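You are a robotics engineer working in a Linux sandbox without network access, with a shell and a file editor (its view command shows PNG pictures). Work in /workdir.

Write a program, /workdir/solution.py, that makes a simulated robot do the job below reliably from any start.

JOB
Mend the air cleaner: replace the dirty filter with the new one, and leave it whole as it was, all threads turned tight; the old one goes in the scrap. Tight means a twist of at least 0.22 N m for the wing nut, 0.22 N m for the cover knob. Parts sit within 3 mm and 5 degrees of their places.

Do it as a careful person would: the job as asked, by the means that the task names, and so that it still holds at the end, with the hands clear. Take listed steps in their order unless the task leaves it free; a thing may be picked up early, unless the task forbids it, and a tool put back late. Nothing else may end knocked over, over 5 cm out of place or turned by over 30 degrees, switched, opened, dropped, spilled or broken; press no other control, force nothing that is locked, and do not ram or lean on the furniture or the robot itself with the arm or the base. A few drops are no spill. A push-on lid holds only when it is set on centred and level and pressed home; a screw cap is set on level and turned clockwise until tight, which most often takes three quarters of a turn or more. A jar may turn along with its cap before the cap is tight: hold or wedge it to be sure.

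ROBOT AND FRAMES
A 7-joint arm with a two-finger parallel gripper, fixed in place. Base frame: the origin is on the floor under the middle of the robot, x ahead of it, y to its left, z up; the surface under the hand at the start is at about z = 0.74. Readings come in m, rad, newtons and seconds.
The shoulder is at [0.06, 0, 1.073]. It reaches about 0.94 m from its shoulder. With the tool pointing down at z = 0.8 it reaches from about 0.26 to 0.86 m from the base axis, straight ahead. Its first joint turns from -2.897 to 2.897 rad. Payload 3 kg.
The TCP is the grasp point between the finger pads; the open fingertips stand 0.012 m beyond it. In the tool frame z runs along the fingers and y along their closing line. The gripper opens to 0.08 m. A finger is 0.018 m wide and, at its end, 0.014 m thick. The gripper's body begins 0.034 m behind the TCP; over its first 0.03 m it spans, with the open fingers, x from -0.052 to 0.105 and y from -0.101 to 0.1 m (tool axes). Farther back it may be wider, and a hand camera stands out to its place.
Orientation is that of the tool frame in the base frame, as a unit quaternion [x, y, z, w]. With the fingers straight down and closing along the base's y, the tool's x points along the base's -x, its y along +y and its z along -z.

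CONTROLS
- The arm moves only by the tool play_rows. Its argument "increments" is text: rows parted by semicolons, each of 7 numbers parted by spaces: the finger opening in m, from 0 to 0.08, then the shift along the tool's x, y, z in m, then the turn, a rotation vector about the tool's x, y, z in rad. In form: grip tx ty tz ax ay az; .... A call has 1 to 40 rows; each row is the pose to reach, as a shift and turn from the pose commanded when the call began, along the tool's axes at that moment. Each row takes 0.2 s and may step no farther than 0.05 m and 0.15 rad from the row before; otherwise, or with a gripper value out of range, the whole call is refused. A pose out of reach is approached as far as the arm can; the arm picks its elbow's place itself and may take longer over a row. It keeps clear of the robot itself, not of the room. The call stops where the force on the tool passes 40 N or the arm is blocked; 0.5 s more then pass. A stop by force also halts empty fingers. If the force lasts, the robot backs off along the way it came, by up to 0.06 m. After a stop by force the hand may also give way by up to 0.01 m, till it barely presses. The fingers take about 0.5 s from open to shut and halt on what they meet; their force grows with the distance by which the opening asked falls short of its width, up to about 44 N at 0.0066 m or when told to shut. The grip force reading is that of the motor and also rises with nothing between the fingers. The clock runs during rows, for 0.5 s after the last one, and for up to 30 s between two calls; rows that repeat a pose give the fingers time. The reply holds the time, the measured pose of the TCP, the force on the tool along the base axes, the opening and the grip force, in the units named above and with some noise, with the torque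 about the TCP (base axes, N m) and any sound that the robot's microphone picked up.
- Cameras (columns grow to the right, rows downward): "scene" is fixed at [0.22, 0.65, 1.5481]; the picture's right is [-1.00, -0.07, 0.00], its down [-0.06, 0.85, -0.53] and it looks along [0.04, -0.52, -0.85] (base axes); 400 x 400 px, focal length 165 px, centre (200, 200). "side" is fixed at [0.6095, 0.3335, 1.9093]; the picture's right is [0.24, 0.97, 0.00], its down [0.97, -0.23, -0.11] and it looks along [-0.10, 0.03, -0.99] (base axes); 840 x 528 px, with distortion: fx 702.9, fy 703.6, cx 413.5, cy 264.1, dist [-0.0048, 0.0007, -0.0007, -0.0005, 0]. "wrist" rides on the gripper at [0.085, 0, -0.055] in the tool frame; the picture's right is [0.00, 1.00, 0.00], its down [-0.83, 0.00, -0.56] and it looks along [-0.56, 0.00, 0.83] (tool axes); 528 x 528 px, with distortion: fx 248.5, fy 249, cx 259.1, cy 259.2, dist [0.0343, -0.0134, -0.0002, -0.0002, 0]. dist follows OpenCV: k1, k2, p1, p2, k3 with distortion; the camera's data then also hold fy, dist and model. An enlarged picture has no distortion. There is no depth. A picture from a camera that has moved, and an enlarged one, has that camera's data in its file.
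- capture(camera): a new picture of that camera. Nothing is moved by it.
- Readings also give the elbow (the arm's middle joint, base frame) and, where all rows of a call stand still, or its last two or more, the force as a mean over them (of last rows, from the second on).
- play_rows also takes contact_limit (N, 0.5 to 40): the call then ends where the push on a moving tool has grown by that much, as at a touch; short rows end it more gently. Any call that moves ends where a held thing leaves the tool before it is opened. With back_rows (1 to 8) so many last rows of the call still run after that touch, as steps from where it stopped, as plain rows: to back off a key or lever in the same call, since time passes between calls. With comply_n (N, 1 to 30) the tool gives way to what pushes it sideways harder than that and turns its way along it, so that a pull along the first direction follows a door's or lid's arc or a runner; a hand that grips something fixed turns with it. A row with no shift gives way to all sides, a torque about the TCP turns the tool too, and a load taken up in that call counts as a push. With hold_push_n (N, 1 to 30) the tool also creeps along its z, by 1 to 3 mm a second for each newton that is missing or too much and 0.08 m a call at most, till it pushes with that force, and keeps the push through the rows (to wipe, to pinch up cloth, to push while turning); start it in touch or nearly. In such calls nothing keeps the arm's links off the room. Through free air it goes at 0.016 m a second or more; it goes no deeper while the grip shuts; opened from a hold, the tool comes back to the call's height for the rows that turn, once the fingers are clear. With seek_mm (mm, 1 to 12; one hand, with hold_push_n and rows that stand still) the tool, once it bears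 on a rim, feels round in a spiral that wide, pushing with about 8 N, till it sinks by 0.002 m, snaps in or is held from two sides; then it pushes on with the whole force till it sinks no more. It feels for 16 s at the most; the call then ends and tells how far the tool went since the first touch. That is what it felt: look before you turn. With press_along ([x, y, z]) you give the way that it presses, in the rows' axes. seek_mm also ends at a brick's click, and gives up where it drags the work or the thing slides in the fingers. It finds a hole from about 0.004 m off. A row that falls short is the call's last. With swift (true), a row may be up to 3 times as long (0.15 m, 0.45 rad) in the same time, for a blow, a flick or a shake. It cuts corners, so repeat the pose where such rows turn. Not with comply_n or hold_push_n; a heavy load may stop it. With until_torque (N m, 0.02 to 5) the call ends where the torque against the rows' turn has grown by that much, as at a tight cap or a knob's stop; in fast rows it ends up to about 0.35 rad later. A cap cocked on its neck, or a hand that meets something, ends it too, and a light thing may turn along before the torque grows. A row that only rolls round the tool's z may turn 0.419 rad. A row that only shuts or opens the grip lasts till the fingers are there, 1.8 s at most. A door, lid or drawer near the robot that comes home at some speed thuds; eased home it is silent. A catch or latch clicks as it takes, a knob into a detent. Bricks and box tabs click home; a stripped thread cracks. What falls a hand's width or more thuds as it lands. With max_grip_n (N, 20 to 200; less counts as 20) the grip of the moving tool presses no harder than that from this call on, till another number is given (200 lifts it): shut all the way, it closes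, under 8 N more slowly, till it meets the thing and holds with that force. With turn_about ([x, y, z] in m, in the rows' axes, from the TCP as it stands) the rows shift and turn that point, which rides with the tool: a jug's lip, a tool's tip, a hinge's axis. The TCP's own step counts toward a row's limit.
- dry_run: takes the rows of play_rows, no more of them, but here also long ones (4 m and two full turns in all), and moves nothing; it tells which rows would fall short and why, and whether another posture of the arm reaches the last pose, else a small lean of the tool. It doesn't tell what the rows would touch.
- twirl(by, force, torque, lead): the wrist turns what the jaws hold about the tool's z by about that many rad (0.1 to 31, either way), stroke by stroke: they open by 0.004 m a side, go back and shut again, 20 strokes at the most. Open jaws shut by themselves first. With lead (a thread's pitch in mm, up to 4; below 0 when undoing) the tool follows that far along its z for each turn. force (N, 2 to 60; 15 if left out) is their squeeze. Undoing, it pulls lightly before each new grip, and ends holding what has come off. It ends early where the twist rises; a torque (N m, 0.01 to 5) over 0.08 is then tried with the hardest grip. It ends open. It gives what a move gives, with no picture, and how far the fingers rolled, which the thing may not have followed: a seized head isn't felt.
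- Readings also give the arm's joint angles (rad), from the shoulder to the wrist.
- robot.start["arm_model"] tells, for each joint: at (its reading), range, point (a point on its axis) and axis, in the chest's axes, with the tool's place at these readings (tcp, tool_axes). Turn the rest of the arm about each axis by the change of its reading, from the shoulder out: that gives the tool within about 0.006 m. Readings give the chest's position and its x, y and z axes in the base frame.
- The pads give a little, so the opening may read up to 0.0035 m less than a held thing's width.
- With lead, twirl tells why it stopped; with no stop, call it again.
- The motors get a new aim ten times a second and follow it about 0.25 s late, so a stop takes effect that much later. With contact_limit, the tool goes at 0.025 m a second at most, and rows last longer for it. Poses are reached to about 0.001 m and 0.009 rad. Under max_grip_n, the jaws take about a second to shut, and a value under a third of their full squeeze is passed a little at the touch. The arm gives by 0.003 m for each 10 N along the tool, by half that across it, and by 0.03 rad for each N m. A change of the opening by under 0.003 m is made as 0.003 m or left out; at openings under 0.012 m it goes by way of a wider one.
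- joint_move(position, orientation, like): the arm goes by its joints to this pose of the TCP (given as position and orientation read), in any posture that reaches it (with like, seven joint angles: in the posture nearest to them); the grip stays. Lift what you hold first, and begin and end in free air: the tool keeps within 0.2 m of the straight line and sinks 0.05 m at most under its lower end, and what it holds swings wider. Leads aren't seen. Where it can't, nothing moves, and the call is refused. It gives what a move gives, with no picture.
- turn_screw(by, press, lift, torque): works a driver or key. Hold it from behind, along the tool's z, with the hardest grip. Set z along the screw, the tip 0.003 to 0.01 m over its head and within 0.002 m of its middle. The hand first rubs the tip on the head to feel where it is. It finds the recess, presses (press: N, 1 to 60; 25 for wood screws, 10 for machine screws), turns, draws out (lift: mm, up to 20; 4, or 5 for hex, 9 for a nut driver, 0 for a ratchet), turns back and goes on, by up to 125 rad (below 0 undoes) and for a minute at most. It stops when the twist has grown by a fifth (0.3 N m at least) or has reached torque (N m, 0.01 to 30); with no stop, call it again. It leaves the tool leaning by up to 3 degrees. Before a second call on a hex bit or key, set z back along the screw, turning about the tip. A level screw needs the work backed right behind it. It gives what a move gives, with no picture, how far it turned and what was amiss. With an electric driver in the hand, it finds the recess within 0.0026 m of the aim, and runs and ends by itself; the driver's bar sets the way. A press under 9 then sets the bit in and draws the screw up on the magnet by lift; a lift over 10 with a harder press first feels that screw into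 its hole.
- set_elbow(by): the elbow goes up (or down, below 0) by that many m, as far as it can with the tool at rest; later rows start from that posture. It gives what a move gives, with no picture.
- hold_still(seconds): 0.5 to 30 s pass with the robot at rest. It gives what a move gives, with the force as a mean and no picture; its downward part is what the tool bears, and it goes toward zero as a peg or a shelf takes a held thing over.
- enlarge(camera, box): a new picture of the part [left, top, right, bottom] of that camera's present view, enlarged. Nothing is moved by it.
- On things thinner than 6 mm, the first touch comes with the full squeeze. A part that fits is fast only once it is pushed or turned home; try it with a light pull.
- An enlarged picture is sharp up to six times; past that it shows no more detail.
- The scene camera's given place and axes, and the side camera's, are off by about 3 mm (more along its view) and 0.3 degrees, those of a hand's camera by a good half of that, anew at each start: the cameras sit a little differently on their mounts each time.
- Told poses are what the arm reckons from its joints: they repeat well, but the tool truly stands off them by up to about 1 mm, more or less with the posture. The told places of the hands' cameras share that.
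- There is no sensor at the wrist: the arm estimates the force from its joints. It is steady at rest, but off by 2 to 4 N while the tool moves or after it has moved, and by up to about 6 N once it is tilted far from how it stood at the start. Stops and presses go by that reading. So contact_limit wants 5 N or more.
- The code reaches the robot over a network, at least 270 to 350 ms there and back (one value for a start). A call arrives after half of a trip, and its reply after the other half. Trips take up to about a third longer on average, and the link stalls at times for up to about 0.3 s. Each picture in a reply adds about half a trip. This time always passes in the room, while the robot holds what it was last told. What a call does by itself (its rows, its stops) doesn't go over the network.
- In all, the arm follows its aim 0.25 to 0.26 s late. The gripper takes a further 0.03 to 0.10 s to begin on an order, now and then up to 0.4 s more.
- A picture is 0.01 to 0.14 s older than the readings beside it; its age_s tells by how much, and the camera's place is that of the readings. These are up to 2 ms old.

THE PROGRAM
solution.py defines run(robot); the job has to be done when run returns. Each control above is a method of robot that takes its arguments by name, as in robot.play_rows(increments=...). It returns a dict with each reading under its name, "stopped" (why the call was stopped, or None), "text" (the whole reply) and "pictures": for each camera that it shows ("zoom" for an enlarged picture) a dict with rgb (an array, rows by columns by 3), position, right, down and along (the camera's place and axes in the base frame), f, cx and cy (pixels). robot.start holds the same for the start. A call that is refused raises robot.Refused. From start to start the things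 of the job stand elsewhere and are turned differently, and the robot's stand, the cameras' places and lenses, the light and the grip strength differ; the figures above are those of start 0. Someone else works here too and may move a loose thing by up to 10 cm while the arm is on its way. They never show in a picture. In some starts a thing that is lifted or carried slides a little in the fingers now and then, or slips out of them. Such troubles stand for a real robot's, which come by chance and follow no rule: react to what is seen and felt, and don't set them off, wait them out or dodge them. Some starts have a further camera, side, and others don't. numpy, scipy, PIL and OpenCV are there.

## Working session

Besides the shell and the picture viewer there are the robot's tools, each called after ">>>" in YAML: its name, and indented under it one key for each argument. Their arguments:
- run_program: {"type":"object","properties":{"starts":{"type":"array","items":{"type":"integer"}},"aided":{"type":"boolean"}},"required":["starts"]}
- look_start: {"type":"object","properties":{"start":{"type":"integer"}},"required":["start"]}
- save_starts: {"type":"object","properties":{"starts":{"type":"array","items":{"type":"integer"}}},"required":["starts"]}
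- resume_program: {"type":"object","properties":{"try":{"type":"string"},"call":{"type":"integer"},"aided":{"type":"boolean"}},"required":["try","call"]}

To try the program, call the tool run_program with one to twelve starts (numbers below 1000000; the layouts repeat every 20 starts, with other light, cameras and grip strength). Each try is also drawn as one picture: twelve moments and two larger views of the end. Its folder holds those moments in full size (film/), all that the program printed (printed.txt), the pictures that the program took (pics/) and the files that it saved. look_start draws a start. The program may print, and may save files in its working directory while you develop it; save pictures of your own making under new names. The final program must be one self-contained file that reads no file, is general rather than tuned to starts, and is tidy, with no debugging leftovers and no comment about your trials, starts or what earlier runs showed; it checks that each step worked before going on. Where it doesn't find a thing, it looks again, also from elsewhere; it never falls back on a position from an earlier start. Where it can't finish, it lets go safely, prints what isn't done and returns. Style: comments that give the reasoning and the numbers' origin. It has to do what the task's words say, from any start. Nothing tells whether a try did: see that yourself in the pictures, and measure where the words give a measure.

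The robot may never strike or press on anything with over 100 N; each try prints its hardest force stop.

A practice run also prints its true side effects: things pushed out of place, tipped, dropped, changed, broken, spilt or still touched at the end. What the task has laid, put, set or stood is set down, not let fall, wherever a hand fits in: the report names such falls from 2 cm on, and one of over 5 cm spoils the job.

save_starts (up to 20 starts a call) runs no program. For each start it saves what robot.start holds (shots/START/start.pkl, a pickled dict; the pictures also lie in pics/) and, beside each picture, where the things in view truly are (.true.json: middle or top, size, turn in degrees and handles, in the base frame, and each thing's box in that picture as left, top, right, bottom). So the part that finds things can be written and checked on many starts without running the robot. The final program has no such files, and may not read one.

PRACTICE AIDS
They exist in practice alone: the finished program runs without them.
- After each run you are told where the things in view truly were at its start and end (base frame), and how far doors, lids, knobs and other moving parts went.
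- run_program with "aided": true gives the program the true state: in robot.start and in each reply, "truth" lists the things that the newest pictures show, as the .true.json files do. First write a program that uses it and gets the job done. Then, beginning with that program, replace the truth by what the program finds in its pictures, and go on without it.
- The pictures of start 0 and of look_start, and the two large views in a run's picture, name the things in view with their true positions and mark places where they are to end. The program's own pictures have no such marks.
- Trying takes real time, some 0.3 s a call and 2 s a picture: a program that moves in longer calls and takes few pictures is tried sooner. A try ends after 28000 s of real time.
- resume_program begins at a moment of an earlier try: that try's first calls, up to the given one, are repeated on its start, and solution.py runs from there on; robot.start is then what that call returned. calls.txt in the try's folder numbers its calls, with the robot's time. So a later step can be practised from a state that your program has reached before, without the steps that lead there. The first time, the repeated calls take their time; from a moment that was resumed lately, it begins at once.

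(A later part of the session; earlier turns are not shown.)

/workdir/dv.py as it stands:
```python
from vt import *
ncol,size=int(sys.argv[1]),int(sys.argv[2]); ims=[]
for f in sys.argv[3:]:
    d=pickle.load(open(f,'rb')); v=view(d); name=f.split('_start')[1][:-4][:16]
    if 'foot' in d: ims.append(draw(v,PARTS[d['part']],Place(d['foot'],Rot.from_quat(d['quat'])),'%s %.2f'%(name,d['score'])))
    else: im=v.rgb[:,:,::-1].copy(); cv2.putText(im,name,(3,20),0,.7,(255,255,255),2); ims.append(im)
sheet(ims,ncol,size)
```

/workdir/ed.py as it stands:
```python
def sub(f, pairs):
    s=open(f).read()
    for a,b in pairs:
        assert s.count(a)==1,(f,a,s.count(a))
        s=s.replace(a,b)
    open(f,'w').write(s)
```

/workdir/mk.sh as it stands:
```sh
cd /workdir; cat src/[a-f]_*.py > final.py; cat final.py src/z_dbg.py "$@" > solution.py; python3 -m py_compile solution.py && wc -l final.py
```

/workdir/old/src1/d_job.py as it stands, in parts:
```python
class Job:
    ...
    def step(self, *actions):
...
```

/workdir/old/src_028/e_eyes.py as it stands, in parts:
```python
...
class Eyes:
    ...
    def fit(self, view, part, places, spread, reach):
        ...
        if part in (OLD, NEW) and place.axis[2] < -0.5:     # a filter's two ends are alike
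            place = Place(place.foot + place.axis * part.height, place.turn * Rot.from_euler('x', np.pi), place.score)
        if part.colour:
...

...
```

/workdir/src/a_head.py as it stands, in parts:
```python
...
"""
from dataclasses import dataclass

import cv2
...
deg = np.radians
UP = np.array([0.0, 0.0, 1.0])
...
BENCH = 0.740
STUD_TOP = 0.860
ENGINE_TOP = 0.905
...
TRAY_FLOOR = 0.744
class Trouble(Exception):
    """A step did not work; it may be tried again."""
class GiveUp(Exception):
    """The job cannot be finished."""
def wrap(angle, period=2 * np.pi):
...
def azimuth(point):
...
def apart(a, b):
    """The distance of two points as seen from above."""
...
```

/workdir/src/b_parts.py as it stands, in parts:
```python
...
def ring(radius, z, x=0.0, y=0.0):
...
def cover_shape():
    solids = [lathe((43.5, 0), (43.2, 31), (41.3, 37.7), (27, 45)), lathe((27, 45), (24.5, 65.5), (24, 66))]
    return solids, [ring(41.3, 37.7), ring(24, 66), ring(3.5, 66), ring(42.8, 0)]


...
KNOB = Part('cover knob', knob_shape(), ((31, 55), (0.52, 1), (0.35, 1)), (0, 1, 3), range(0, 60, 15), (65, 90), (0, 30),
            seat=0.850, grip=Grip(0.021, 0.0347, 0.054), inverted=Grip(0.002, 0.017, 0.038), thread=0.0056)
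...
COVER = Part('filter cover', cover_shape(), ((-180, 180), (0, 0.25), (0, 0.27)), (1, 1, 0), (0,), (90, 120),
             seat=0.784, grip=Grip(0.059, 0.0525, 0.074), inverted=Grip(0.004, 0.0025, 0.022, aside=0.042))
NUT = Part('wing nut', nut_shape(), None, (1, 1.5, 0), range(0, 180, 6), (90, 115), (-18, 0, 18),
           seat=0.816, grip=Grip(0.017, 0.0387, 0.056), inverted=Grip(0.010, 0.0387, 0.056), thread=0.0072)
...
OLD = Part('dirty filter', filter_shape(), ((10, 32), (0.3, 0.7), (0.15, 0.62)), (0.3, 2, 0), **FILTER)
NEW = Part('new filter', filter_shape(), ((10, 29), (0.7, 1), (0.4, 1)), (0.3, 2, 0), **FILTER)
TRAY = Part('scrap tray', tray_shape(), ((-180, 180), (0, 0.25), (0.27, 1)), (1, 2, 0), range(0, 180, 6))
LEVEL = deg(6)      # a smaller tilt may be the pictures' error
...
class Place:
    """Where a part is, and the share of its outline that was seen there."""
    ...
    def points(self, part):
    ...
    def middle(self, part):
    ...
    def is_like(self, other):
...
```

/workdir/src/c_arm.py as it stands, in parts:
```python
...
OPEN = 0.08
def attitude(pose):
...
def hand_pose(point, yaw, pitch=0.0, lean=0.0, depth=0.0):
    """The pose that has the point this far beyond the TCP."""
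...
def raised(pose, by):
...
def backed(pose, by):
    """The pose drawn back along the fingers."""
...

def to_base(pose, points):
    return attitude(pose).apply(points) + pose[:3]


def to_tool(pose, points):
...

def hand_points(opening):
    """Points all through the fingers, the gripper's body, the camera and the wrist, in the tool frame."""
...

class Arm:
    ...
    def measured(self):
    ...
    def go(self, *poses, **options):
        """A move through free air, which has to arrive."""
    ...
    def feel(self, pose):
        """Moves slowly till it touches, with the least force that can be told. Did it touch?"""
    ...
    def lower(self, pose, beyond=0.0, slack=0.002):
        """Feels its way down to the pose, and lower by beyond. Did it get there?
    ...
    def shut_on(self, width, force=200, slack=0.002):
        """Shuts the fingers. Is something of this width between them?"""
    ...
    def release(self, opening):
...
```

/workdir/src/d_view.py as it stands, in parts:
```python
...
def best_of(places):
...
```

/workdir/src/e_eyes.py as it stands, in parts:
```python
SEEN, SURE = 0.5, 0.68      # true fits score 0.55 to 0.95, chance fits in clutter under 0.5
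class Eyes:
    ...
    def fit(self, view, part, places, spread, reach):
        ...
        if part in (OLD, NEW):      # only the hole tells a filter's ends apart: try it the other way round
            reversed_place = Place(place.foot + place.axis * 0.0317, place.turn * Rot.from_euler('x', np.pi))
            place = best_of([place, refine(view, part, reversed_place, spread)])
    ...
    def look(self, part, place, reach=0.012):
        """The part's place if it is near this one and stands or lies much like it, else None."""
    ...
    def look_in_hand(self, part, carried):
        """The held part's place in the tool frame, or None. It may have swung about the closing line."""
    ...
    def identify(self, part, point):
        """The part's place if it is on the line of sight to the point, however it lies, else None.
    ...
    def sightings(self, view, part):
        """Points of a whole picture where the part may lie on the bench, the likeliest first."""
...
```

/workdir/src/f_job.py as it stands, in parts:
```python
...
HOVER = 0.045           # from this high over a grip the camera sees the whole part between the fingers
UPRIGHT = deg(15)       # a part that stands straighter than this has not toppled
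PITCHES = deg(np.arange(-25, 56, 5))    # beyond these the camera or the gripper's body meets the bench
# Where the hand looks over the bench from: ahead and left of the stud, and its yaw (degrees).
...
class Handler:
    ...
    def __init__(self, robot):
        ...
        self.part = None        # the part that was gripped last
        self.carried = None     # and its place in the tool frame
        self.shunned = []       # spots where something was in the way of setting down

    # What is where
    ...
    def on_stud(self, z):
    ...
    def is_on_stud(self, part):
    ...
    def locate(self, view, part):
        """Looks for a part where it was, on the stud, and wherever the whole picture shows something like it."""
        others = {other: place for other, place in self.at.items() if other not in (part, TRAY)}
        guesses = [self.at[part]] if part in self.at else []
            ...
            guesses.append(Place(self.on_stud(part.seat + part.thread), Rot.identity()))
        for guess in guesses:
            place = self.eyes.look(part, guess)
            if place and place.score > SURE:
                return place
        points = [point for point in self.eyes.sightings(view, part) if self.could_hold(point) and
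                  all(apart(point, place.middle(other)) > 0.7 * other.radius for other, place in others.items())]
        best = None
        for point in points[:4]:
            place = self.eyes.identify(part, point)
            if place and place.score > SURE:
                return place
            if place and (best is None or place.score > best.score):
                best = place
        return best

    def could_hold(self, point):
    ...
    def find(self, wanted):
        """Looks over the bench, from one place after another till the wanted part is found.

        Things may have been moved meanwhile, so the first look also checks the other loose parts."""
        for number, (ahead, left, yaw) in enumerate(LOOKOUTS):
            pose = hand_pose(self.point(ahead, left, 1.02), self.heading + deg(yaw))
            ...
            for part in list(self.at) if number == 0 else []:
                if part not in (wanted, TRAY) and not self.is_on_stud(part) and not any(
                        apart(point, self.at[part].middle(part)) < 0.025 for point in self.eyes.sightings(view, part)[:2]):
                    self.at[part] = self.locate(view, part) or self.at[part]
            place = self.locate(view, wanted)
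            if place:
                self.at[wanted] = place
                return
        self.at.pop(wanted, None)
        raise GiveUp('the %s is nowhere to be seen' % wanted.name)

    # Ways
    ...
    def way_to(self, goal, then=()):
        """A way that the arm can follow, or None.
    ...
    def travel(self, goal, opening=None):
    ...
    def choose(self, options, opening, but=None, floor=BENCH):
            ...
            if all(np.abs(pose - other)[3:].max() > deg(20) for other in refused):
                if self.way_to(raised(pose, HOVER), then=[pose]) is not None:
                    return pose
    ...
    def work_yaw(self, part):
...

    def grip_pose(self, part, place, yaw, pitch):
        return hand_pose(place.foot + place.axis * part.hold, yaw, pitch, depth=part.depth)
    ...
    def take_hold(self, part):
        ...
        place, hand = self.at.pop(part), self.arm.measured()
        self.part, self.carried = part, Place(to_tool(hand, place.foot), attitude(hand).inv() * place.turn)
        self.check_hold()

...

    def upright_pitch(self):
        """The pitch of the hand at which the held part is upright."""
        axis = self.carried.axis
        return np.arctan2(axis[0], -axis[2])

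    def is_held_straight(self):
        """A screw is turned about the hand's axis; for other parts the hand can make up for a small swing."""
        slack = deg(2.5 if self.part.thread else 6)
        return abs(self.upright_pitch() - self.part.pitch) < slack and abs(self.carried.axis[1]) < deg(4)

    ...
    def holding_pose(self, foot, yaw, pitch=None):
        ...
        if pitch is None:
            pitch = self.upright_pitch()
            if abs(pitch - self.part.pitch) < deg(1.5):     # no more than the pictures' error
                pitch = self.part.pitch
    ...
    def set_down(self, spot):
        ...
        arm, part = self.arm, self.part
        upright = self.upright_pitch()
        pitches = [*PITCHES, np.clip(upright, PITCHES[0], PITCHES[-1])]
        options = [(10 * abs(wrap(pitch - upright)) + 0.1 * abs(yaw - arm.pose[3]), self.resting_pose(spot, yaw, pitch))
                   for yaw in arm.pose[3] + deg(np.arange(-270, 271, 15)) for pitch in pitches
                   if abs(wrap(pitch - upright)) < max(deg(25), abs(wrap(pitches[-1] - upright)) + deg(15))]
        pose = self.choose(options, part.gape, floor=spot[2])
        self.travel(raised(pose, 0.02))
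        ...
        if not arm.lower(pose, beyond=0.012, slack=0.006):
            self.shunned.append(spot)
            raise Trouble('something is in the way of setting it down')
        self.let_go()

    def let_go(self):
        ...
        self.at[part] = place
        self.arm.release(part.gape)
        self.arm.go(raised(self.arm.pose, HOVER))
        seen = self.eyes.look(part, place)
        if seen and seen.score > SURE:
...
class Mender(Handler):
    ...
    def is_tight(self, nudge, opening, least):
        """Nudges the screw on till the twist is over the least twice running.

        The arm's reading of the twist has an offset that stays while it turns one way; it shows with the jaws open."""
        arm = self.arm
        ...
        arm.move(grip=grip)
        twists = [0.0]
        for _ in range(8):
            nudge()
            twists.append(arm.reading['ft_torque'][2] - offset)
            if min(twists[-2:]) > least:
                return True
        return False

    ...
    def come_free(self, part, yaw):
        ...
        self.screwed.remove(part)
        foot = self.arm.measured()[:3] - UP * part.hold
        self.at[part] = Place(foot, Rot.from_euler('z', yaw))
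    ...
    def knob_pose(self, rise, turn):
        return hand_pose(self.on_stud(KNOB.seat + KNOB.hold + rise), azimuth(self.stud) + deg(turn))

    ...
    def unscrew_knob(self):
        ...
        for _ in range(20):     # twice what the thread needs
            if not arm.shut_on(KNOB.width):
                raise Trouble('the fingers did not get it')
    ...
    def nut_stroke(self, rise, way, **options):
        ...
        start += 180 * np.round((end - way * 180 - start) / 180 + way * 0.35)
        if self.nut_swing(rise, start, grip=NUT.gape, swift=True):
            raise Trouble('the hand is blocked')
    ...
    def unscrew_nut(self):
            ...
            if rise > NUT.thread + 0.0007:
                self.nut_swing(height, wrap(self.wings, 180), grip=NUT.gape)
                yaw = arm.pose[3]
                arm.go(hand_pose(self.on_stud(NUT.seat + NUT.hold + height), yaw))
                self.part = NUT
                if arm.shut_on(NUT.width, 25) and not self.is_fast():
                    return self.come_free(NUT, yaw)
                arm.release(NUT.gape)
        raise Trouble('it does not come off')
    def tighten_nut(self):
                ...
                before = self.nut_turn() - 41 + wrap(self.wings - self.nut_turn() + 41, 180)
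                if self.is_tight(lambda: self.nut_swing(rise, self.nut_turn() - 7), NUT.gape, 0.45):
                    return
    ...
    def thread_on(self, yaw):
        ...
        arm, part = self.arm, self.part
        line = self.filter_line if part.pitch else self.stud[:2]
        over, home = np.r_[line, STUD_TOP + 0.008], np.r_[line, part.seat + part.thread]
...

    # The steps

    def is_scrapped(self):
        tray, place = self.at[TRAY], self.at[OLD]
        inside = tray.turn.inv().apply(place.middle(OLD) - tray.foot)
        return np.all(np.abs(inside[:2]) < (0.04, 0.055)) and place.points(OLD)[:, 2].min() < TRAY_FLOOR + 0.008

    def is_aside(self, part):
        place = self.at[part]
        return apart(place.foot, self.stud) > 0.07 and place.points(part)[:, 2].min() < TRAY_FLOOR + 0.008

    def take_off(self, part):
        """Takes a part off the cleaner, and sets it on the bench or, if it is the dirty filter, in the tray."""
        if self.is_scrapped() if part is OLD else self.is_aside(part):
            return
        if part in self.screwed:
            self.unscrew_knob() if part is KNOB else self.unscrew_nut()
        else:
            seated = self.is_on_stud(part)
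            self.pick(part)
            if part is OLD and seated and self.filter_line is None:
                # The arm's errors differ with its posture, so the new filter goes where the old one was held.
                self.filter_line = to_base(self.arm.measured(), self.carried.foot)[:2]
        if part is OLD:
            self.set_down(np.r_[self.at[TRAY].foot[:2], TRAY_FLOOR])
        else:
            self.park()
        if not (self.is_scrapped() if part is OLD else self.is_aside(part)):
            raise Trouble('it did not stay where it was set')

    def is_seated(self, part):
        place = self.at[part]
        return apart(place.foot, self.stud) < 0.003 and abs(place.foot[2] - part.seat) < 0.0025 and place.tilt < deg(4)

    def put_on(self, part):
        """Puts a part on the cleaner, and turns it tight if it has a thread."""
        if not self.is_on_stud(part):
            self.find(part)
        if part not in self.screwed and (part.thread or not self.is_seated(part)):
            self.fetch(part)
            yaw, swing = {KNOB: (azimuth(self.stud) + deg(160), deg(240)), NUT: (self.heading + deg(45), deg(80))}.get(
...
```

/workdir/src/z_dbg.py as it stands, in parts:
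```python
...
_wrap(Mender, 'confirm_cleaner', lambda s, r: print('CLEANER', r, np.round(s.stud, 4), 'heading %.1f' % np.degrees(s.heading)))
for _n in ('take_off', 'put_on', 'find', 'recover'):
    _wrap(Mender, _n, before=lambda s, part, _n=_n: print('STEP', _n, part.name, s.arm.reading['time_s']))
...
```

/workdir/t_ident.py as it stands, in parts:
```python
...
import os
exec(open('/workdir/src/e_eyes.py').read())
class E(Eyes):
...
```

View /workdir/v.png

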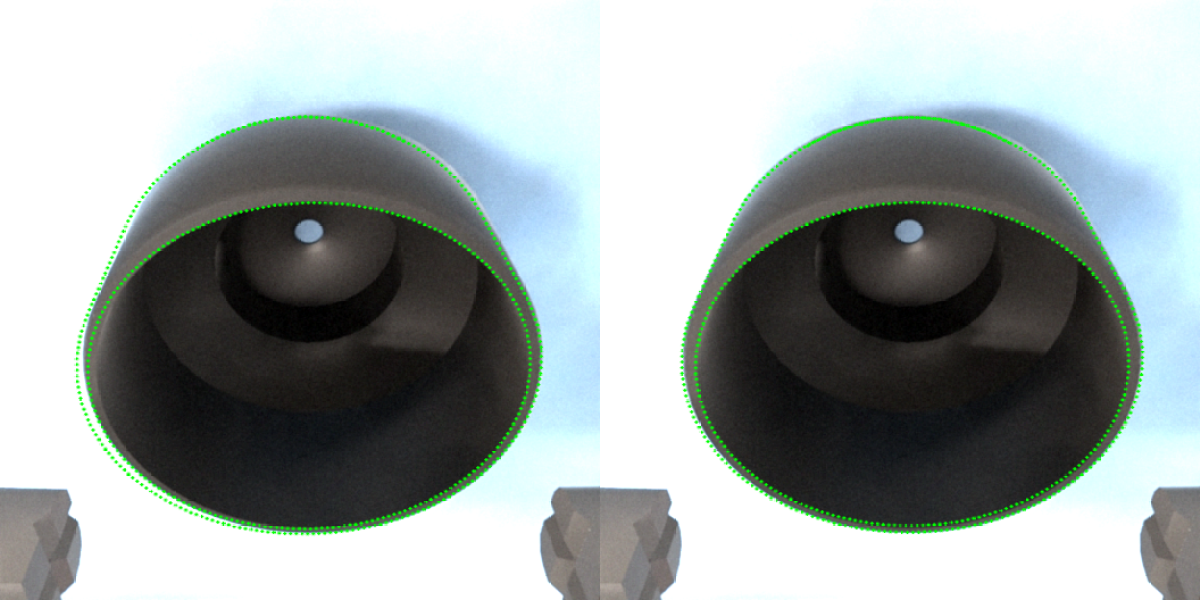

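```bash
cd /workdir && python3 - <<'E'
from ed import sub
sub('src/b_parts.py',[("ring(42.8, 0)","ring(43.2, 0)")])
sub('src/e_eyes.py',[("place.axis * 0.0317","place.axis * part.height")])
f='src/f_job.py'
sub(f,[
("PITCHES = deg(np.arange(-25, 56, 5))","PITCHES = deg(np.arange(-35, 56, 5))"),
("""        self.carried = None     # and its place in the tool frame
        self.shunned = []       # spots where something was in the way of setting down
""","""        self.carried = None     # its place in the tool frame
        self.gape = OPEN        # and the opening that lets it go
        self.shunned = []       # spots where it could not be set down
        self.failed = []        # poses in which it could not be gripped
"""),
# locate
("""        best = None
        for point in points[:4]:
            place = self.eyes.identify(part, point)
            if place and place.score > SURE:
                return place
            if place and (best is None or place.score > best.score):
                best = place
        return best
""","""        places = []
        # What has left the fingers over the stud may hang on its tip.
        for point in points[:4] + ([self.on_stud(STUD_TOP - 0.02)] if part is self.part else []):
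            places.append(self.eyes.identify(part, point))
            if places[-1] and places[-1].score > SURE:
                break
        return best_of(filter(None, places))
"""),
("""        for guess in guesses:
            place = self.eyes.look(part, guess)
            if place and place.score > SURE:
                return place
""","""        for guess in guesses:
            place = self.eyes.look(part, guess)
            if place and (place.score > SURE or place.is_like(guess)):
                return place
"""),
("""        Things may have been moved meanwhile, so the first look also checks the other loose parts.\"\"\"
        for number""","""        A poor fit has to be seen from two places. Things may have been moved meanwhile, so the first look
        also checks the other loose parts.\"\"\"
        doubtful = []
        for number"""),
("""                if part not in (wanted, TRAY) and not self.is_on_stud(part) and not any(
                        apart(point, self.at[part].middle(part)) < 0.025 for point in self.eyes.sightings(view, part)[:2]):
                    self.at[part] = self.locate(view, part) or self.at[part]
            place = self.locate(view, wanted)
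            if place:
                self.at[wanted] = place
                return
        self.at.pop(wanted, None)
        raise GiveUp('the %s is nowhere to be seen' % wanted.name)
""","""                if part is not wanted and not self.is_on_stud(part) and not any(
                        apart(point, self.at[part].middle(part)) < 0.025 for point in self.eyes.sightings(view, part)[:2]):
                    self.at[part] = self.locate(view, part) or self.at[part]
            place = self.locate(view, wanted)
            if place and (place.score > SURE or any(place.is_like(other) for other in doubtful)):
                self.at[wanted] = place
                return
            doubtful += [place] if place else []
        if not doubtful:
            raise GiveUp('the %s is nowhere to be seen' % wanted.name)
        self.at[wanted] = best_of(doubtful)
"""),
("""                if self.way_to(raised(pose, HOVER), then=[pose]) is not None:""","""                if self.way_to(backed(pose, HOVER), then=[pose]) is not None:"""),
])
s=open(f).read()
a=s.index("    def grip_pose(self"); b=s.index("    def upright_pitch(self)")
s=s[:a]+'''    def grip_pose(self, part, place, yaw, pitch, lean=0.0):
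        """The pose next to these angles that closes square to the part's axis, and along the nut's wings."""
        grip, axis = place.grip(part), place.axis if place.tilt > LEVEL else UP
        line = attitude([0, 0, 0, yaw, pitch, lean]).apply([0, 1, 0])
        if part is NUT:
            wings = place.turn.apply([0, 1, 0])
            line = wings * np.copysign(1, wings @ line)
        line = line - axis * (line @ axis)
        line /= np.linalg.norm(line) + 1e-9
        lean = np.arcsin(np.clip(-line[2] / np.cos(pitch), -1, 1))
        yaw += wrap(azimuth(line) - np.arctan2(np.cos(lean), -np.sin(lean) * np.sin(pitch)) - yaw)
        pose = hand_pose(place.foot + place.axis * grip.height + line * grip.aside, yaw, pitch, lean, part.depth)
        # The pads are large enough to take a low part up to 0.01 m off their middle.
        return raised(pose, np.clip(BENCH + 0.0015 - to_base(pose, hand_points(grip.gape))[:, 2].min(), 0, 0.01))

    def plan_grip(self, part):
        """The best grip holds the part as it is put on. Of a toppled part, it is the one that comes nearest to that."""
        place = self.at[part]
        level = place.tilt < LEVEL
        yaws = self.heading + deg(np.arange(-120, 200, 90 if part is NUT else 15))
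        if level and self.is_on_stud(part) and part is not NUT:
            yaws = [self.work_yaw(part)]
        options = []
        for yaw, pitch in product(yaws, deg([0, 20, 35, -20]) if level else PITCHES):
            pose = self.grip_pose(part, place, yaw, pitch)
            # The part has to stay before the gripper's body.
            if abs(pose[5]) < deg(25) and to_tool(pose, place.points(part))[:, 2].min() > -0.032:
                swing = abs(wrap(upright_pitch(attitude(pose).inv().apply(UP if level else place.axis)) - part.pitch))
                failures = sum(np.abs(pose - other)[3:].max() < deg(20) for other in self.failed)
                options.append((3 * (swing > deg(3)) + swing + abs(pose[5]) + 0.1 * abs(pose[3] - self.work_yaw(part))
                                + 0.5 * failures, pose))
        return self.choose(options, place.grip(part).gape, but=part)

    def hover(self, part, pose):
        """Stops short of the pose and takes a close look at the part."""
        self.travel(backed(pose, HOVER), self.at[part].grip(part).gape)
        place = self.eyes.look(part, self.at[part])
        if place is None:
            raise Trouble('it is not where it was')
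        self.at[part] = place
        return place

    def close_in(self, pose):
        self.arm.go(backed(pose, HOVER - 0.01))
        if not self.arm.lower(pose):
            raise Trouble('something is in the way of the fingers')

    def take_hold(self, part):
        """Notes that the part is in the hand, and how."""
        place, hand = self.at.pop(part), self.arm.measured()
        self.part, self.gape = part, place.grip(part).gape
        self.carried = Place(to_tool(hand, place.foot), attitude(hand).inv() * place.turn)
        self.check_hold()

    def check_hold(self):
        seen = self.eyes.look_in_hand(self.part, self.carried)
        self.carried = seen or self.carried
        return seen is not None

    def pick(self, part):
        planned, grip = self.plan_grip(part), self.at[part].grip(part)
        self.failed.append(planned)
        place = self.hover(part, planned)
        pose = self.grip_pose(part, place, *planned[3:])
        if np.abs(pose - planned)[3:].max() > deg(15) or place.grip(part) is not grip:
            raise Trouble('it lies otherwise than it seemed')
        self.close_in(pose)
        if not self.arm.shut_on(grip.width):
            raise Trouble('the fingers did not get it')
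        self.failed = []
        self.take_hold(part)

'''+s[b:]
open(f,'w').write(s)
sub(f,[
('''    def upright_pitch(self):
        """The pitch of the hand at which the held part is upright."""
        axis = self.carried.axis
        return np.arctan2(axis[0], -axis[2])

''',''),
("return abs(self.upright_pitch() - self.part.pitch) < slack and abs(self.carried.axis[1]) < deg(4)",
 "return abs(upright_pitch(self.carried.axis) - self.part.pitch) < slack and abs(self.carried.axis[1]) < deg(4)"),
("            pitch = self.upright_pitch()\n","            pitch = upright_pitch(self.carried.axis)\n"),
("""        upright = self.upright_pitch()
        pitches = [*PITCHES, np.clip(upright, PITCHES[0], PITCHES[-1])]
""","""        self.shunned.append(spot)
        upright = upright_pitch(self.carried.axis)
        pitches = [*PITCHES, np.clip(upright, PITCHES[0], PITCHES[-1])]
"""),
("max(deg(25), abs(wrap(pitches[-1] - upright)) + deg(15))]","abs(wrap(pitches[-1] - upright)) + deg(25)]"),
("self.choose(options, part.gape, floor=spot[2])","self.choose(options, self.gape, floor=spot[2])"),
("""            self.shunned.append(spot)
            raise Trouble('something is in the way of setting it down')
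""","""            raise Trouble('something is in the way of setting it down')
        self.shunned = []
"""),
("""        self.arm.release(part.gape)
        self.arm.go(raised(self.arm.pose, HOVER))
        seen =""","""        self.arm.release(self.gape)
        self.arm.go(backed(self.arm.pose, HOVER))
        seen ="""),
("UP * part.hold","UP * part.grip.height"),
("KNOB.seat + KNOB.hold + rise","KNOB.seat + KNOB.grip.height + rise"),
("arm.shut_on(KNOB.width)","arm.shut_on(KNOB.grip.width)"),
("self.nut_swing(rise, start, grip=NUT.gape,","self.nut_swing(rise, start, grip=NUT.grip.gape,"),
("wrap(self.wings, 180), grip=NUT.gape)","wrap(self.wings, 180), grip=NUT.grip.gape)"),
("NUT.seat + NUT.hold + height","NUT.seat + NUT.grip.height + height"),
("arm.shut_on(NUT.width, 25)","arm.shut_on(NUT.grip.width, 25)"),
("arm.release(NUT.gape)","arm.release(NUT.grip.gape)"),
("- 7), NUT.gape, 0.45)","- 7), NUT.grip.gape, 0.45)"),
('''        """Nudges the screw on till the twist is over the least twice running.

        The arm's reading of the twist has an offset that stays while it turns one way; it shows with the jaws open."""''',
'''        """Nudges the screw on till the twist has been over the least twice; the pads creep back in between.

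        The arm's reading of the twist has an offset that stays while it turns one way; it shows with the jaws open."""'''),
("""        twists = [0.0]
        for _ in range(8):
            nudge()
            twists.append(arm.reading['ft_torque'][2] - offset)
            if min(twists[-2:]) > least:
                return True
""","""        count = 0
        for _ in range(8):
            nudge()
            count += arm.reading['ft_torque'][2] - offset > least
            if count == 2:
                return True
"""),
])
s=open(f).read()
a=s.index("    # The steps\n")
s=s[:a]+'''    # The steps

    def is_in_tray(self, part):
        tray = self.at[TRAY]
        inside = tray.turn.inv().apply(self.at[part].middle(part) - tray.foot)
        return np.all(np.abs(inside[:2]) < (0.055, 0.07))

    def is_put_away(self, part):
        """Does the part lie on the tray's floor if it is the dirty filter, and else on the bench?"""
        place = self.at[part]
        return place.points(part)[:, 2].min() < TRAY_FLOOR + 0.008 and self.is_in_tray(part) == (part is OLD)

    def take_off(self, part):
        """Takes a part off the cleaner, and sets it on the bench or, if it is the dirty filter, in the tray."""
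        if part is OLD:
            self.find(TRAY)
        if self.is_put_away(part):
            return
        if part in self.screwed:
            self.unscrew_knob() if part is KNOB else self.unscrew_nut()
        else:
            seated = self.is_seated(part)
            self.pick(part)
            if part is OLD and seated and self.filter_line is None:
                # The arm's errors differ with its posture, so the new filter goes where the old one was held.
                self.filter_line = to_base(self.arm.measured(), self.carried.foot)[:2]
        if part is OLD:
            self.set_down(np.r_[self.at[TRAY].foot[:2], TRAY_FLOOR])
        else:
            self.park()
        if not self.is_put_away(part):
            raise Trouble('it did not stay where it was set')

    def is_seated(self, part):
        """A filter or cover that rides on the dish's rim or the stud is over 0.006 m too high."""
        place, slack = self.at[part], 0.0025 if part.thread else 0.004
        return apart(place.foot, self.stud) < 0.003 and abs(place.foot[2] - part.seat) < slack and place.tilt < deg(4)

    def put_on(self, part):
        """Puts a part on the cleaner, and turns it tight if it has a thread."""
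        if not self.is_on_stud(part):
            self.find(part)
        if part not in self.screwed and (part.thread or not self.is_seated(part)):
            self.fetch(part)
            yaw, swing = {KNOB: (azimuth(self.stud) + deg(160), deg(240)), NUT: (self.heading + deg(45), deg(80))}.get(
                part, (self.work_yaw(part), 0))
            self.thread_on(yaw)
            if part.thread:
                self.start_thread(swing)
            self.let_go()
        if part in self.screwed:
            self.tighten_knob() if part is KNOB else self.tighten_nut()
            self.arm.release(part.grip.gape)
            self.arm.go(raised(self.arm.pose, HOVER))
            self.at[part] = self.eyes.look(part, Place(self.on_stud(part.seat), Rot.identity())) or self.at[part]
            if not self.is_seated(part):
                self.take_off(part)
        if not self.is_seated(part):
            raise Trouble('it does not sit on its seat')

    def check_scrap(self, part):
        self.find(part)
        self.take_off(part)

    def free_hand(self):
        """Sets down what the hand holds, unless it is on its thread, and opens the fingers."""
        if self.arm.held and self.part not in self.screwed:
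            self.check_hold()
            self.park()
        else:
            self.arm.release(max(self.arm.grip, self.gape))

    def persist(self, step, part):
        """Tries a step till it works. After a trouble, the hand is freed and the part is looked for anew."""
        for attempt in range(12):
            try:
                if attempt:
                    self.free_hand()
                    self.find(part)
                    if not self.is_on_stud(part):
                        self.screwed.discard(part)
                return step(part)
            except Trouble as trouble:
                print('%s: %s' % (part.name, trouble))
        raise GiveUp('the %s gave trouble again and again' % part.name)

    def withdraw(self):
        """Lets go and rises. A part that cannot be carried off is lowered till it rests on something."""
        arm = self.arm
        with suppress(Trouble, GiveUp):
            self.free_hand()
        with suppress(Trouble):
            if arm.held:
                arm.feel(raised(arm.pose, BENCH - arm.pose[2]))
                arm.release(self.gape)
        with suppress(Trouble):
            arm.go(raised(arm.pose, max(0, ENGINE_TOP + 0.08 - arm.pose[2])))

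    def mend(self):
        steps = [('take off the %s', self.take_off, part) for part in (KNOB, COVER, NUT)]
        steps += [('scrap the %s', self.take_off, OLD)]
        steps += [('put on the %s', self.put_on, part) for part in (NEW, NUT, COVER, KNOB)]
        steps += [('see that the %s is in the scrap', self.check_scrap, OLD)]
        try:
            self.find_cleaner()
            self.find(NEW)
            self.persist(lambda part: self.measure_stud(), KNOB)
            while steps:
                self.persist(*steps[0][1:])
                steps.pop(0)
            print('The air cleaner is mended.')
        except (GiveUp, Trouble) as reason:
            print('Stopped, as %s. Still to do: %s.' % (reason, ', '.join(text % part.name for text, _, part in steps)))
        self.withdraw()


def run(robot):
    Mender(robot).mend()
'''
open(f,'w').write(s)
sub(f,[("line = self.filter_line if part.pitch else self.stud[:2]","line = self.filter_line if part is NEW and self.filter_line is not None else self.stud[:2]")])
sub('src/c_arm.py',[
('''def to_base(pose, points):''','''def upright_pitch(axis):
    """The pitch of the hand that sets this axis of the tool frame upright."""
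    return np.arctan2(axis[0], -axis[2])


def to_base(pose, points):'''),
("def hand_points(opening):","@lru_cache\ndef hand_points(opening):"),
])
sub('src/a_head.py',[("from dataclasses import dataclass\n","from contextlib import suppress\nfrom dataclasses import dataclass\nfrom functools import lru_cache\nfrom itertools import product\n")])
sub('src/z_dbg.py',[("for _n in ('take_off', 'put_on', 'find', 'recover'):","for _n in ('take_off', 'put_on', 'find'):")])
E
grep -n -E "\.hold\b|\.width|\.gape" src/*.py | grep -v "grip\.\|self.gape\|grip(part)"; python3 --version; sh mk.sh
```

```text
Python 3.13.15
1420 final.py
```

```bash
cd /workdir && python3 - <<'E'
from ed import sub
f='src/f_job.py'
sub(f,[
("""        for guess in guesses:
            place = self.eyes.look(part, guess)
            if place and (place.score > SURE or place.is_like(guess)):
                return place
""",""),
("""        places = []
        # What has left the fingers over the stud may hang on its tip.
        for point in points[:4] + ([self.on_stud(STUD_TOP - 0.02)] if part is self.part else []):
            places.append(self.eyes.identify(part, point))
            if places[-1] and places[-1].score > SURE:
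                break
        return best_of(filter(None, places))
""","""        # What has left the fingers over the stud may hang on its tip.
        points = points[:4] + ([self.on_stud(STUD_TOP - 0.02)] if part is self.part else [])
        places = []
        for place in filter(None, chain((self.eyes.look(part, guess) for guess in guesses),
                                        (self.eyes.identify(part, point) for point in points))):
            places.append(place)
            if place.score > SURE:
                break
        return best_of(places)
"""),
("others = {other: place for other, place in self.at.items() if other not in (part, TRAY)}","others = {other: place for other, place in self.at.items() if other is not part and TRAY not in (part, other)}"),
("""        self.travel(backed(pose, HOVER), self.at[part].grip(part).gape)
""","""        self.gape = self.at[part].grip(part).gape
        self.travel(backed(pose, HOVER), self.gape)
"""),
("""        self.part, self.gape = part, place.grip(part).gape
        self.carried = Place(to_tool(hand, place.foot), attitude(hand).inv() * place.turn)
""","""        self.part, self.carried = part, Place(to_tool(hand, place.foot), attitude(hand).inv() * place.turn)
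"""),
("self.arm.release(max(self.arm.grip, self.gape))","self.arm.release(self.gape)"),
("self.arm.release(part.grip.gape)","self.arm.release(self.gape)"),
])
sub('src/a_head.py',[("import product","import chain, product")])
E
grep -h "FIT.*scrap" runs/028*/printed.txt; python3 dv.py 4 340 $(ls runs/028*/d*scrap* | awk 'NR%2==0' | head -8)
```

```text
FIT 7 scrap tray 30 score 0.77 [ 0.5769 -0.0231  0.7348] tilt 1.0 
FIT 34 scrap tray 30 score 0.75 [ 0.5765 -0.0241  0.7372] tilt 1.8 
FIT 39 scrap tray 30 score 0.75 [ 0.5773 -0.0243  0.7367] tilt 1.6 
FIT 42 scrap tray 30 score 0.75 [ 0.5766 -0.0236  0.7375] tilt 1.7 
FIT 7 scrap tray 30 score 0.78 [0.529  0.3513 0.7379] tilt 1.8 
FIT 34 scrap tray 30 score 0.73 [0.5274 0.3527 0.7391] tilt 2.6 
FIT 7 scrap tray 30 score 0.75 [0.5627 0.3918 0.7386] tilt 2.4 
FIT 35 scrap tray 30 score 0.74 [0.564  0.3897 0.739 ] tilt 2.0 
FIT 7 scrap tray 30 score 0.80 [0.5665 0.4632 0.7392] tilt 1.0 
FIT 34 scrap tray 30 score 0.73 [0.5674 0.4632 0.7373] tilt 1.0 
FIT 7 scrap tray 30 score 0.78 [0.5307 0.4233 0.7374] tilt 1.0 
FIT 34 scrap tray 30 score 0.76 [0.5313 0.4256 0.7378] tilt 1.7 
FIT 7 scrap tray 30 score 0.78 [0.6033 0.3572 0.7363] tilt 1.4 
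```

View /workdir/v.png

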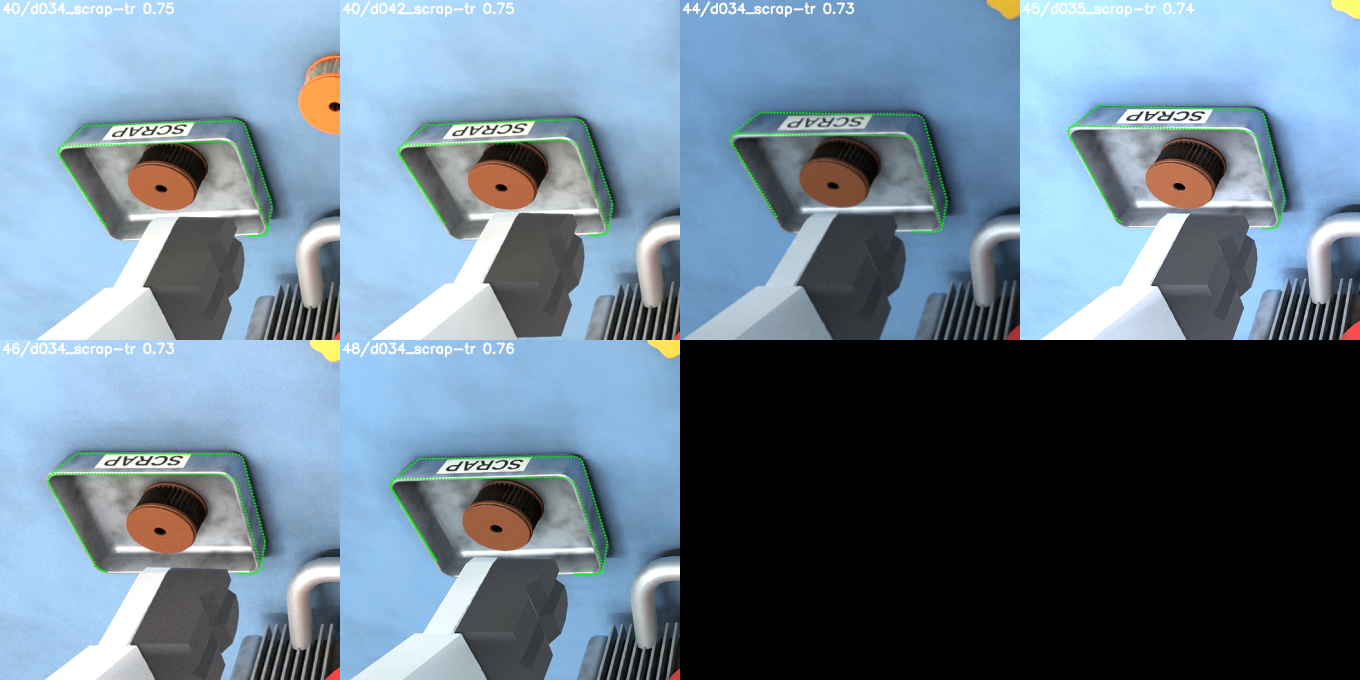

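```bash
cd /workdir && cat > t_drop.py <<'E'

import traceback
PLAN = [(NEW, 2), (KNOB, 3), (COVER, 3), (NUT, 3)]
def run(robot):
    m = Mender(robot); arm = m.arm
    rng = np.random.default_rng(int(abs(sum(robot.start['position'])) * 1e6) + SEED)
    m.find_cleaner(); m.find(NEW); m.measure_stud()
    R = []
    for part, n in PLAN:
        try:
            if part is not NEW: m.persist(m.take_off, part)
            if n: m.find(part); m.persist(m.fetch, part)
            for k in range(n):
                pitch = deg(rng.uniform(35, 75) if part.pitch == 0 else rng.uniform(-50, -20))
                pose = hand_pose(m.point(rng.uniform(-.16, -.12), rng.uniform(-.03, .05), 0.74 + rng.uniform(.07, .13)), m.heading + deg(rng.uniform(60, 120)), pitch)
                m.travel(pose); arm.release(OPEN); robot.hold_still(seconds=3); t0 = arm.reading['time_s']
                m.find(part); tilt = np.degrees(m.at[part].tilt)
                print('DROPPED', part.name, 'tilt %.0f' % tilt, np.round(m.at[part].middle(part), 3))
                R.append('%s %.0f FAIL' % (part.name, tilt))
                m.persist(m.fetch, part)
                R[-1] = R[-1][:-4] + 'ok %.0fs' % (arm.reading['time_s'] - t0)
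            if n: m.park()
        except Exception as e:
            print('EXC', traceback.format_exc()[-300:]); R.append('%s EXC %s' % (part.name, e)); m.withdraw()
    print('\n' * 1500); print('; '.join(R))
SEED = 0
E
sh mk.sh t_drop.py
```

```text
1418 final.py
```

>>> run_program:
  starts: [0,2,5,8,13,16]
  aided: true

```text
start 0: the program ran to its end; ended at 1327 s after 816 calls; force stops 1, the hardest at 40 N; side effects: none; picture: runs/029_start0/film.png
truly, at the start (base frame, m): filter middle [0.489, 0.136, 0.756], turned -50.0 degrees; filter cover middle [0.575, 0.2, 0.817], turned -90.0 degrees; cover knob middle [0.575, 0.2, 0.862], turned -90.0 degrees; scrap top [0.575, -0.025, 0.744], turned -90.0 degrees
truly, at the end (base frame, m): filter middle [0.448, 0.333, 0.756], turned -144.0 degrees; filter cover middle [0.402, 0.147, 0.773], turned -180.0 degrees; wing nut middle [0.447, 0.226, 0.748], turned -14.0 degrees; cover knob middle [0.502, 0.293, 0.752], turned -37.0 degrees; dirty filter middle [0.575, 0.2, 0.8], turned -90.0 degrees; scrap top [0.575, -0.025, 0.744], turned -90.0 degrees; scrap tray middle [0.575, -0.025, 0.755], turned -90.0 degrees
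g 0.0798 0.1  
FIT 194 wing nut 30 score 0.79 [0.4425 0.2174 0.7499] tilt 89.1 ERR [-2.5  0.2  2.5] truetilt 90 yaw 0
wing nut: no pose of the hand reaches it
EXC ack (most recent call last):
  File "solution.py", line 1506, in run
    m.persist(m.fetch, part)
    ~~~~~~~~~^^^^^^^^^^^^^^^
  File "solution.py", line 1385, in persist
    raise GiveUp('the %s gave trouble again and again' % part.name)
<run_path>.GiveUp: the wing nut gave trouble again and again

   1326.2 [0.3443 0.2101 1.02  ] [-2.4 -0.  -0. ]  -> [0.3443, 0.2103, 1.02] F [1.1, -0.2, -1.0] Tz -0.12 g 0.0559 0.1  
   1327.2 [0.3443 0.2101 1.02  ] [-2.4 -0.  -0. ]  -> [0.3443, 0.2103, 1.02] F [1.0, -0.1, -1.0] Tz -0.14 g 0.0559 0.1  





























































































































































































































































































































































































































































































































































































































































































































































































































































































































































































































































































































































































































































































































































































































































































































































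new filter 180 ok 80s; new filter 2 ok 25s; cover knob 178 ok 188s; cover knob 178 FAIL; cover knob EXC the cover knob gave trouble again and again; filter cover 0 ok 24s; filter cover 118 ok 92s; filter cover 0 ok 23s; wing nut 89 FAIL; wing nut EXC the wing nut gave trouble again and again

start 2: the program ran to its end; ended at 732 s after 473 calls; force stops 0; side effects: none; picture: runs/029_start2/film.png
truly, at the start (base frame, m): filter middle [0.583, 0.254, 0.756], turned -9.0 degrees; filter cover middle [0.575, 0.1, 0.817], turned -90.0 degrees; cover knob middle [0.575, 0.1, 0.862], turned -90.0 degrees; scrap top [0.575, -0.125, 0.744], turned -90.0 degrees; scrap tray middle [0.575, -0.125, 0.755], turned -90.0 degrees
truly, at the end (base frame, m): filter middle [0.455, 0.215, 0.756], turned 145.0 degrees; filter cover middle [0.477, -0.009, 0.778], turned -114.0 degrees; cover knob middle [0.549, 0.341, 0.752], turned 120.0 degrees; dirty filter middle [0.575, 0.1, 0.8], turned -90.0 degrees; scrap top [0.575, -0.125, 0.744], turned -90.0 degrees; scrap tray middle [0.575, -0.125, 0.755], turned -90.0 degrees
4, 5, 6, 7, 8, 9 (row 1: the arm would meet the robot's body; short by 0.042 m and 0.0 rad; another posture of the arm 
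NOREACH [0.478 0.202 1.02 ] [-81.   0.   0.]
EXC le "solution.py", line 1379, in persist
    self.find(part)
    ~~~~~~~~~^^^^^^
  File "solution.py", line 1427, in g
    r = f(self, *a, **k)
  File "solution.py", line 832, in find
    raise GiveUp('the %s is nowhere to be seen' % wanted.name)
<run_path>.GiveUp: the wing nut is nowhere to be seen

    730.6 [0.3299 0.0838 0.811 ] [133.7  54.9   0.1]  -> [0.3299, 0.0838, 0.811] F [0.3, -0.1, 2.8] Tz 0.14 g 0.0558 0.1  
    731.7 [0.3299 0.0838 0.985 ] [133.7  54.9   0.1]  -> [0.3299, 0.0838, 0.811] F [0.3, -0.3, 2.8] Tz 0.14 g 0.0558 0.1  





























































































































































































































































































































































































































































































































































































































































































































































































































































































































































































































































































































































































































































































































































































































































































































































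new filter 1 ok 25s; new filter 2 ok 27s; cover knob 178 ok 84s; cover knob 2 ok 28s; cover knob 3 ok 27s; filter cover 119 ok 83s; filter cover 1 ok 37s; filter cover 177 FAIL; filter cover EXC the filter cover is nowhere to be seen; wing nut EXC the wing nut is nowhere to be seen

start 5: the program ran to its end; ended at 506 s after 389 calls; force stops 0; side effects: none; picture: runs/029_start5/film.png
truly, at the start (base frame, m): filter middle [0.207, 0.537, 0.756], turned -63.0 degrees; filter cover middle [0.407, 0.548, 0.817], turned -45.0 degrees; cover knob middle [0.407, 0.548, 0.862], turned -45.0 degrees; scrap top [0.566, 0.389, 0.744], turned -45.0 degrees
truly, at the end (base frame, m): filter middle [0.23, 0.538, 0.756], turned 122.0 degrees; filter cover middle [0.407, 0.548, 0.817], turned -45.0 degrees; cover knob middle [0.332, 0.382, 0.752], turned 1.0 degrees; scrap top [0.566, 0.389, 0.744], turned -45.0 degrees; scrap tray middle [0.566, 0.389, 0.755], turned -45.0 degrees
 row 5, 6, 7, 8, 9, 10, 11, 12, 13, 14, 15, 16, 17, 18, 19 (row 5: joint 5, 6 at its end (1 is at the shoulder); short by 0.001 m and
NOREACH [0.265 0.543 1.02 ] [-33.   0.   0.]
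EXC le "solution.py", line 1379, in persist
    self.find(part)
    ~~~~~~~~~^^^^^^
  File "solution.py", line 1427, in g
    r = f(self, *a, **k)
  File "solution.py", line 832, in find
    raise GiveUp('the %s is nowhere to be seen' % wanted.name)
<run_path>.GiveUp: the wing nut is nowhere to be seen

    504.9 [0.3115 0.3669 0.985 ] [ 35.5 -30.1   0.1]  -> [0.3115, 0.3671, 0.9851] F [-0.7, -3.1, 0.8] Tz 0.05 g 0.0545 0.0  
    505.9 [0.3115 0.3669 0.985 ] [ 35.5 -30.1   0.1]  -> [0.3115, 0.3671, 0.9851] F [-0.6, -3.1, 0.8] Tz 0.06 g 0.0545 0.0  





























































































































































































































































































































































































































































































































































































































































































































































































































































































































































































































































































































































































































































































































































































































































































































































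new filter 2 ok 24s; new filter 3 ok 24s; cover knob 57 ok 47s; cover knob 55 ok 50s; cover knob 178 FAIL; cover knob EXC the cover knob is nowhere to be seen; filter cover EXC the filter cover is nowhere to be seen; wing nut EXC the wing nut is nowhere to be seen

start 8: the program ran to its end; ended at 741 s after 516 calls; force stops 2, the hardest at 40 N; side effects: none; picture: runs/029_start8/film.png
truly, at the start (base frame, m): filter middle [0.104, 0.669, 0.756], turned 79.0 degrees; filter cover middle [0.371, 0.583, 0.817], turned -45.0 degrees; cover knob middle [0.371, 0.583, 0.862], turned -45.0 degrees; scrap top [0.53, 0.424, 0.744], turned -45.0 degrees
truly, at the end (base frame, m): filter middle [0.176, 0.602, 0.756], turned -69.0 degrees; filter cover middle [0.282, 0.419, 0.778], turned 1.0 degrees; wing nut middle [0.371, 0.583, 0.825], turned -45.0 degrees; cover knob middle [0.326, 0.566, 0.754], turned 172.0 degrees; dirty filter middle [0.371, 0.583, 0.8], turned -45.0 degrees; scrap top [0.53, 0.424, 0.744], turned -45.0 degrees; scrap tray middle [0.53, 0.424, 0.755], turned -45.0 degrees
Y would fall short: row 6, 7, 8, 9, 10, 11, 12, 13, 14, 15, 16, 17, 18, 19, 20, 21, 22 (row 6: joint 6 at its end (1 is at the shoulder); short by 0.0 m
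NOREACH [0.229 0.584 1.02 ] [-36.   0.   0.]
EXC le "solution.py", line 1379, in persist
    self.find(part)
    ~~~~~~~~~^^^^^^
  File "solution.py", line 1427, in g
    r = f(self, *a, **k)
  File "solution.py", line 832, in find
    raise GiveUp('the %s is nowhere to be seen' % wanted.name)
<run_path>.GiveUp: the wing nut is nowhere to be seen

    739.3 [0.1958 0.4073 0.985 ] [ 48.1 -34.9   0.1]  -> [0.1959, 0.407, 0.9853] F [-4.6, 0.1, -2.2] Tz 0.01 g 0.056 0.1  
    740.4 [0.1958 0.4073 0.985 ] [ 48.1 -34.9   0.1]  -> [0.1959, 0.407, 0.9853] F [-4.5, 0.2, -2.1] Tz 0.01 g 0.056 0.0  





























































































































































































































































































































































































































































































































































































































































































































































































































































































































































































































































































































































































































































































































































































































































































































































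new filter 1 ok 43s; new filter 1 ok 25s; cover knob 55 FAIL; cover knob EXC the cover knob gave trouble again and again; filter cover 177 FAIL; filter cover EXC the filter cover is nowhere to be seen; wing nut EXC the wing nut is nowhere to be seen

start 13: the program ran to its end; ended at 931 s after 638 calls; force stops 0; side effects: none; picture: runs/029_start13/film.png
truly, at the start (base frame, m): filter middle [0.351, 0.418, 0.756], turned 84.0 degrees; filter cover middle [0.442, 0.583, 0.817], turned -45.0 degrees; cover knob middle [0.442, 0.583, 0.862], turned -45.0 degrees; scrap top [0.601, 0.424, 0.744], turned -45.0 degrees
truly, at the end (base frame, m): filter middle [0.256, 0.58, 0.756], turned -67.0 degrees; filter cover middle [0.197, 0.555, 0.778], turned 136.0 degrees; wing nut middle [0.338, 0.459, 0.746], turned 25.0 degrees; cover knob middle [0.361, 0.42, 0.752], turned -34.0 degrees; dirty filter middle [0.442, 0.583, 0.8], turned -45.0 degrees; scrap top [0.601, 0.424, 0.744], turned -45.0 degrees; scrap tray middle [0.601, 0.424, 0.755], turned -45.0 degrees
5, 0.2, 0.2] Tz 0.11 g 0.08 0.0  
FIT 164 wing nut 30 score 0.81 [0.3357 0.4669 0.7476] tilt 119.6 ERR [ 0.9  0.8 -3.3] truetilt 122 yaw -1
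wing nut: no pose of the hand reaches it
EXC ack (most recent call last):
  File "solution.py", line 1506, in run
    m.persist(m.fetch, part)
    ~~~~~~~~~^^^^^^^^^^^^^^^
  File "solution.py", line 1385, in persist
    raise GiveUp('the %s gave trouble again and again' % part.name)
<run_path>.GiveUp: the wing nut gave trouble again and again

    929.4 [0.2774 0.4215 1.0198] [44.5  0.1 -0. ]  -> [0.2778, 0.4221, 1.0191] F [-1.7, -0.2, -0.2] Tz 0.01 g 0.056 0.0  
    930.4 [0.2774 0.4215 1.0198] [44.5  0.1 -0. ]  -> [0.2778, 0.4221, 1.0191] F [-1.8, -0.2, -0.2] Tz 0.01 g 0.056 0.0  





























































































































































































































































































































































































































































































































































































































































































































































































































































































































































































































































































































































































































































































































































































































































































































































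new filter 1 ok 24s; new filter 1 ok 23s; cover knob 56 ok 49s; cover knob 57 ok 72s; cover knob 56 ok 64s; filter cover 117 FAIL; filter cover EXC the filter cover gave trouble again and again; wing nut 120 FAIL; wing nut EXC the wing nut gave trouble again and again

start 16: the program ran to its end; ended at 3786 s after 1634 calls; force stops 2, the hardest at 40 N; side effects: none; picture: runs/029_start16/film.png
truly, at the start (base frame, m): filter middle [0.259, 0.699, 0.756], turned 167.0 degrees; filter cover middle [0.477, 0.619, 0.817], turned -45.0 degrees; cover knob middle [0.477, 0.619, 0.862], turned -45.0 degrees; scrap top [0.636, 0.46, 0.744], turned -45.0 degrees
truly, at the end (base frame, m): filter middle [0.306, 0.436, 0.756], turned -155.0 degrees; filter cover middle [0.396, 0.458, 0.773], turned -151.0 degrees; wing nut middle [0.405, 0.51, 0.749], turned -161.0 degrees; cover knob middle [0.3, 0.614, 0.752], turned 140.0 degrees; dirty filter middle [0.477, 0.619, 0.8], turned -45.0 degrees; scrap top [0.636, 0.46, 0.744], turned -45.0 degrees; scrap tray middle [0.636, 0.46, 0.755], turned -45.0 degrees
1, -1.0, 1.3] Tz 0.09 g 0.0797 0.2  
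FIT 774 wing nut 30 score 0.68 [0.5287 0.6748 0.7453] tilt 89.7 ERR [129.9 158.3  -3.6] truetilt 0 yaw 24
wing nut: no pose of the hand reaches it
EXC ack (most recent call last):
  File "solution.py", line 1506, in run
    m.persist(m.fetch, part)
    ~~~~~~~~~^^^^^^^^^^^^^^^
  File "solution.py", line 1385, in persist
    raise GiveUp('the %s gave trouble again and again' % part.name)
<run_path>.GiveUp: the wing nut gave trouble again and again

   3784.9 [0.4193 0.5636 1.02  ] [44. -0. -0.]  -> [0.4192, 0.5638, 1.0199] F [3.1, -1.0, 1.1] Tz 0.12 g 0.0557 0.0  
   3785.9 [0.4193 0.5636 1.02  ] [44. -0. -0.]  -> [0.4192, 0.5638, 1.02] F [3.1, -1.1, 1.4] Tz 0.09 g 0.0557 0.0  





























































































































































































































































































































































































































































































































































































































































































































































































































































































































































































































































































































































































































































































































































































































































































































































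new filter EXC it slipped in the fingers; cover knob 178 ok 178s; cover knob 54 ok 50s; cover knob 55 ok 71s; filter cover 177 ok 87s; filter cover 177 ok 272s; filter cover 0 ok 22s; wing nut 1 ok 24s; wing nut 90 FAIL; wing nut EXC the wing nut gave trouble again and again
```

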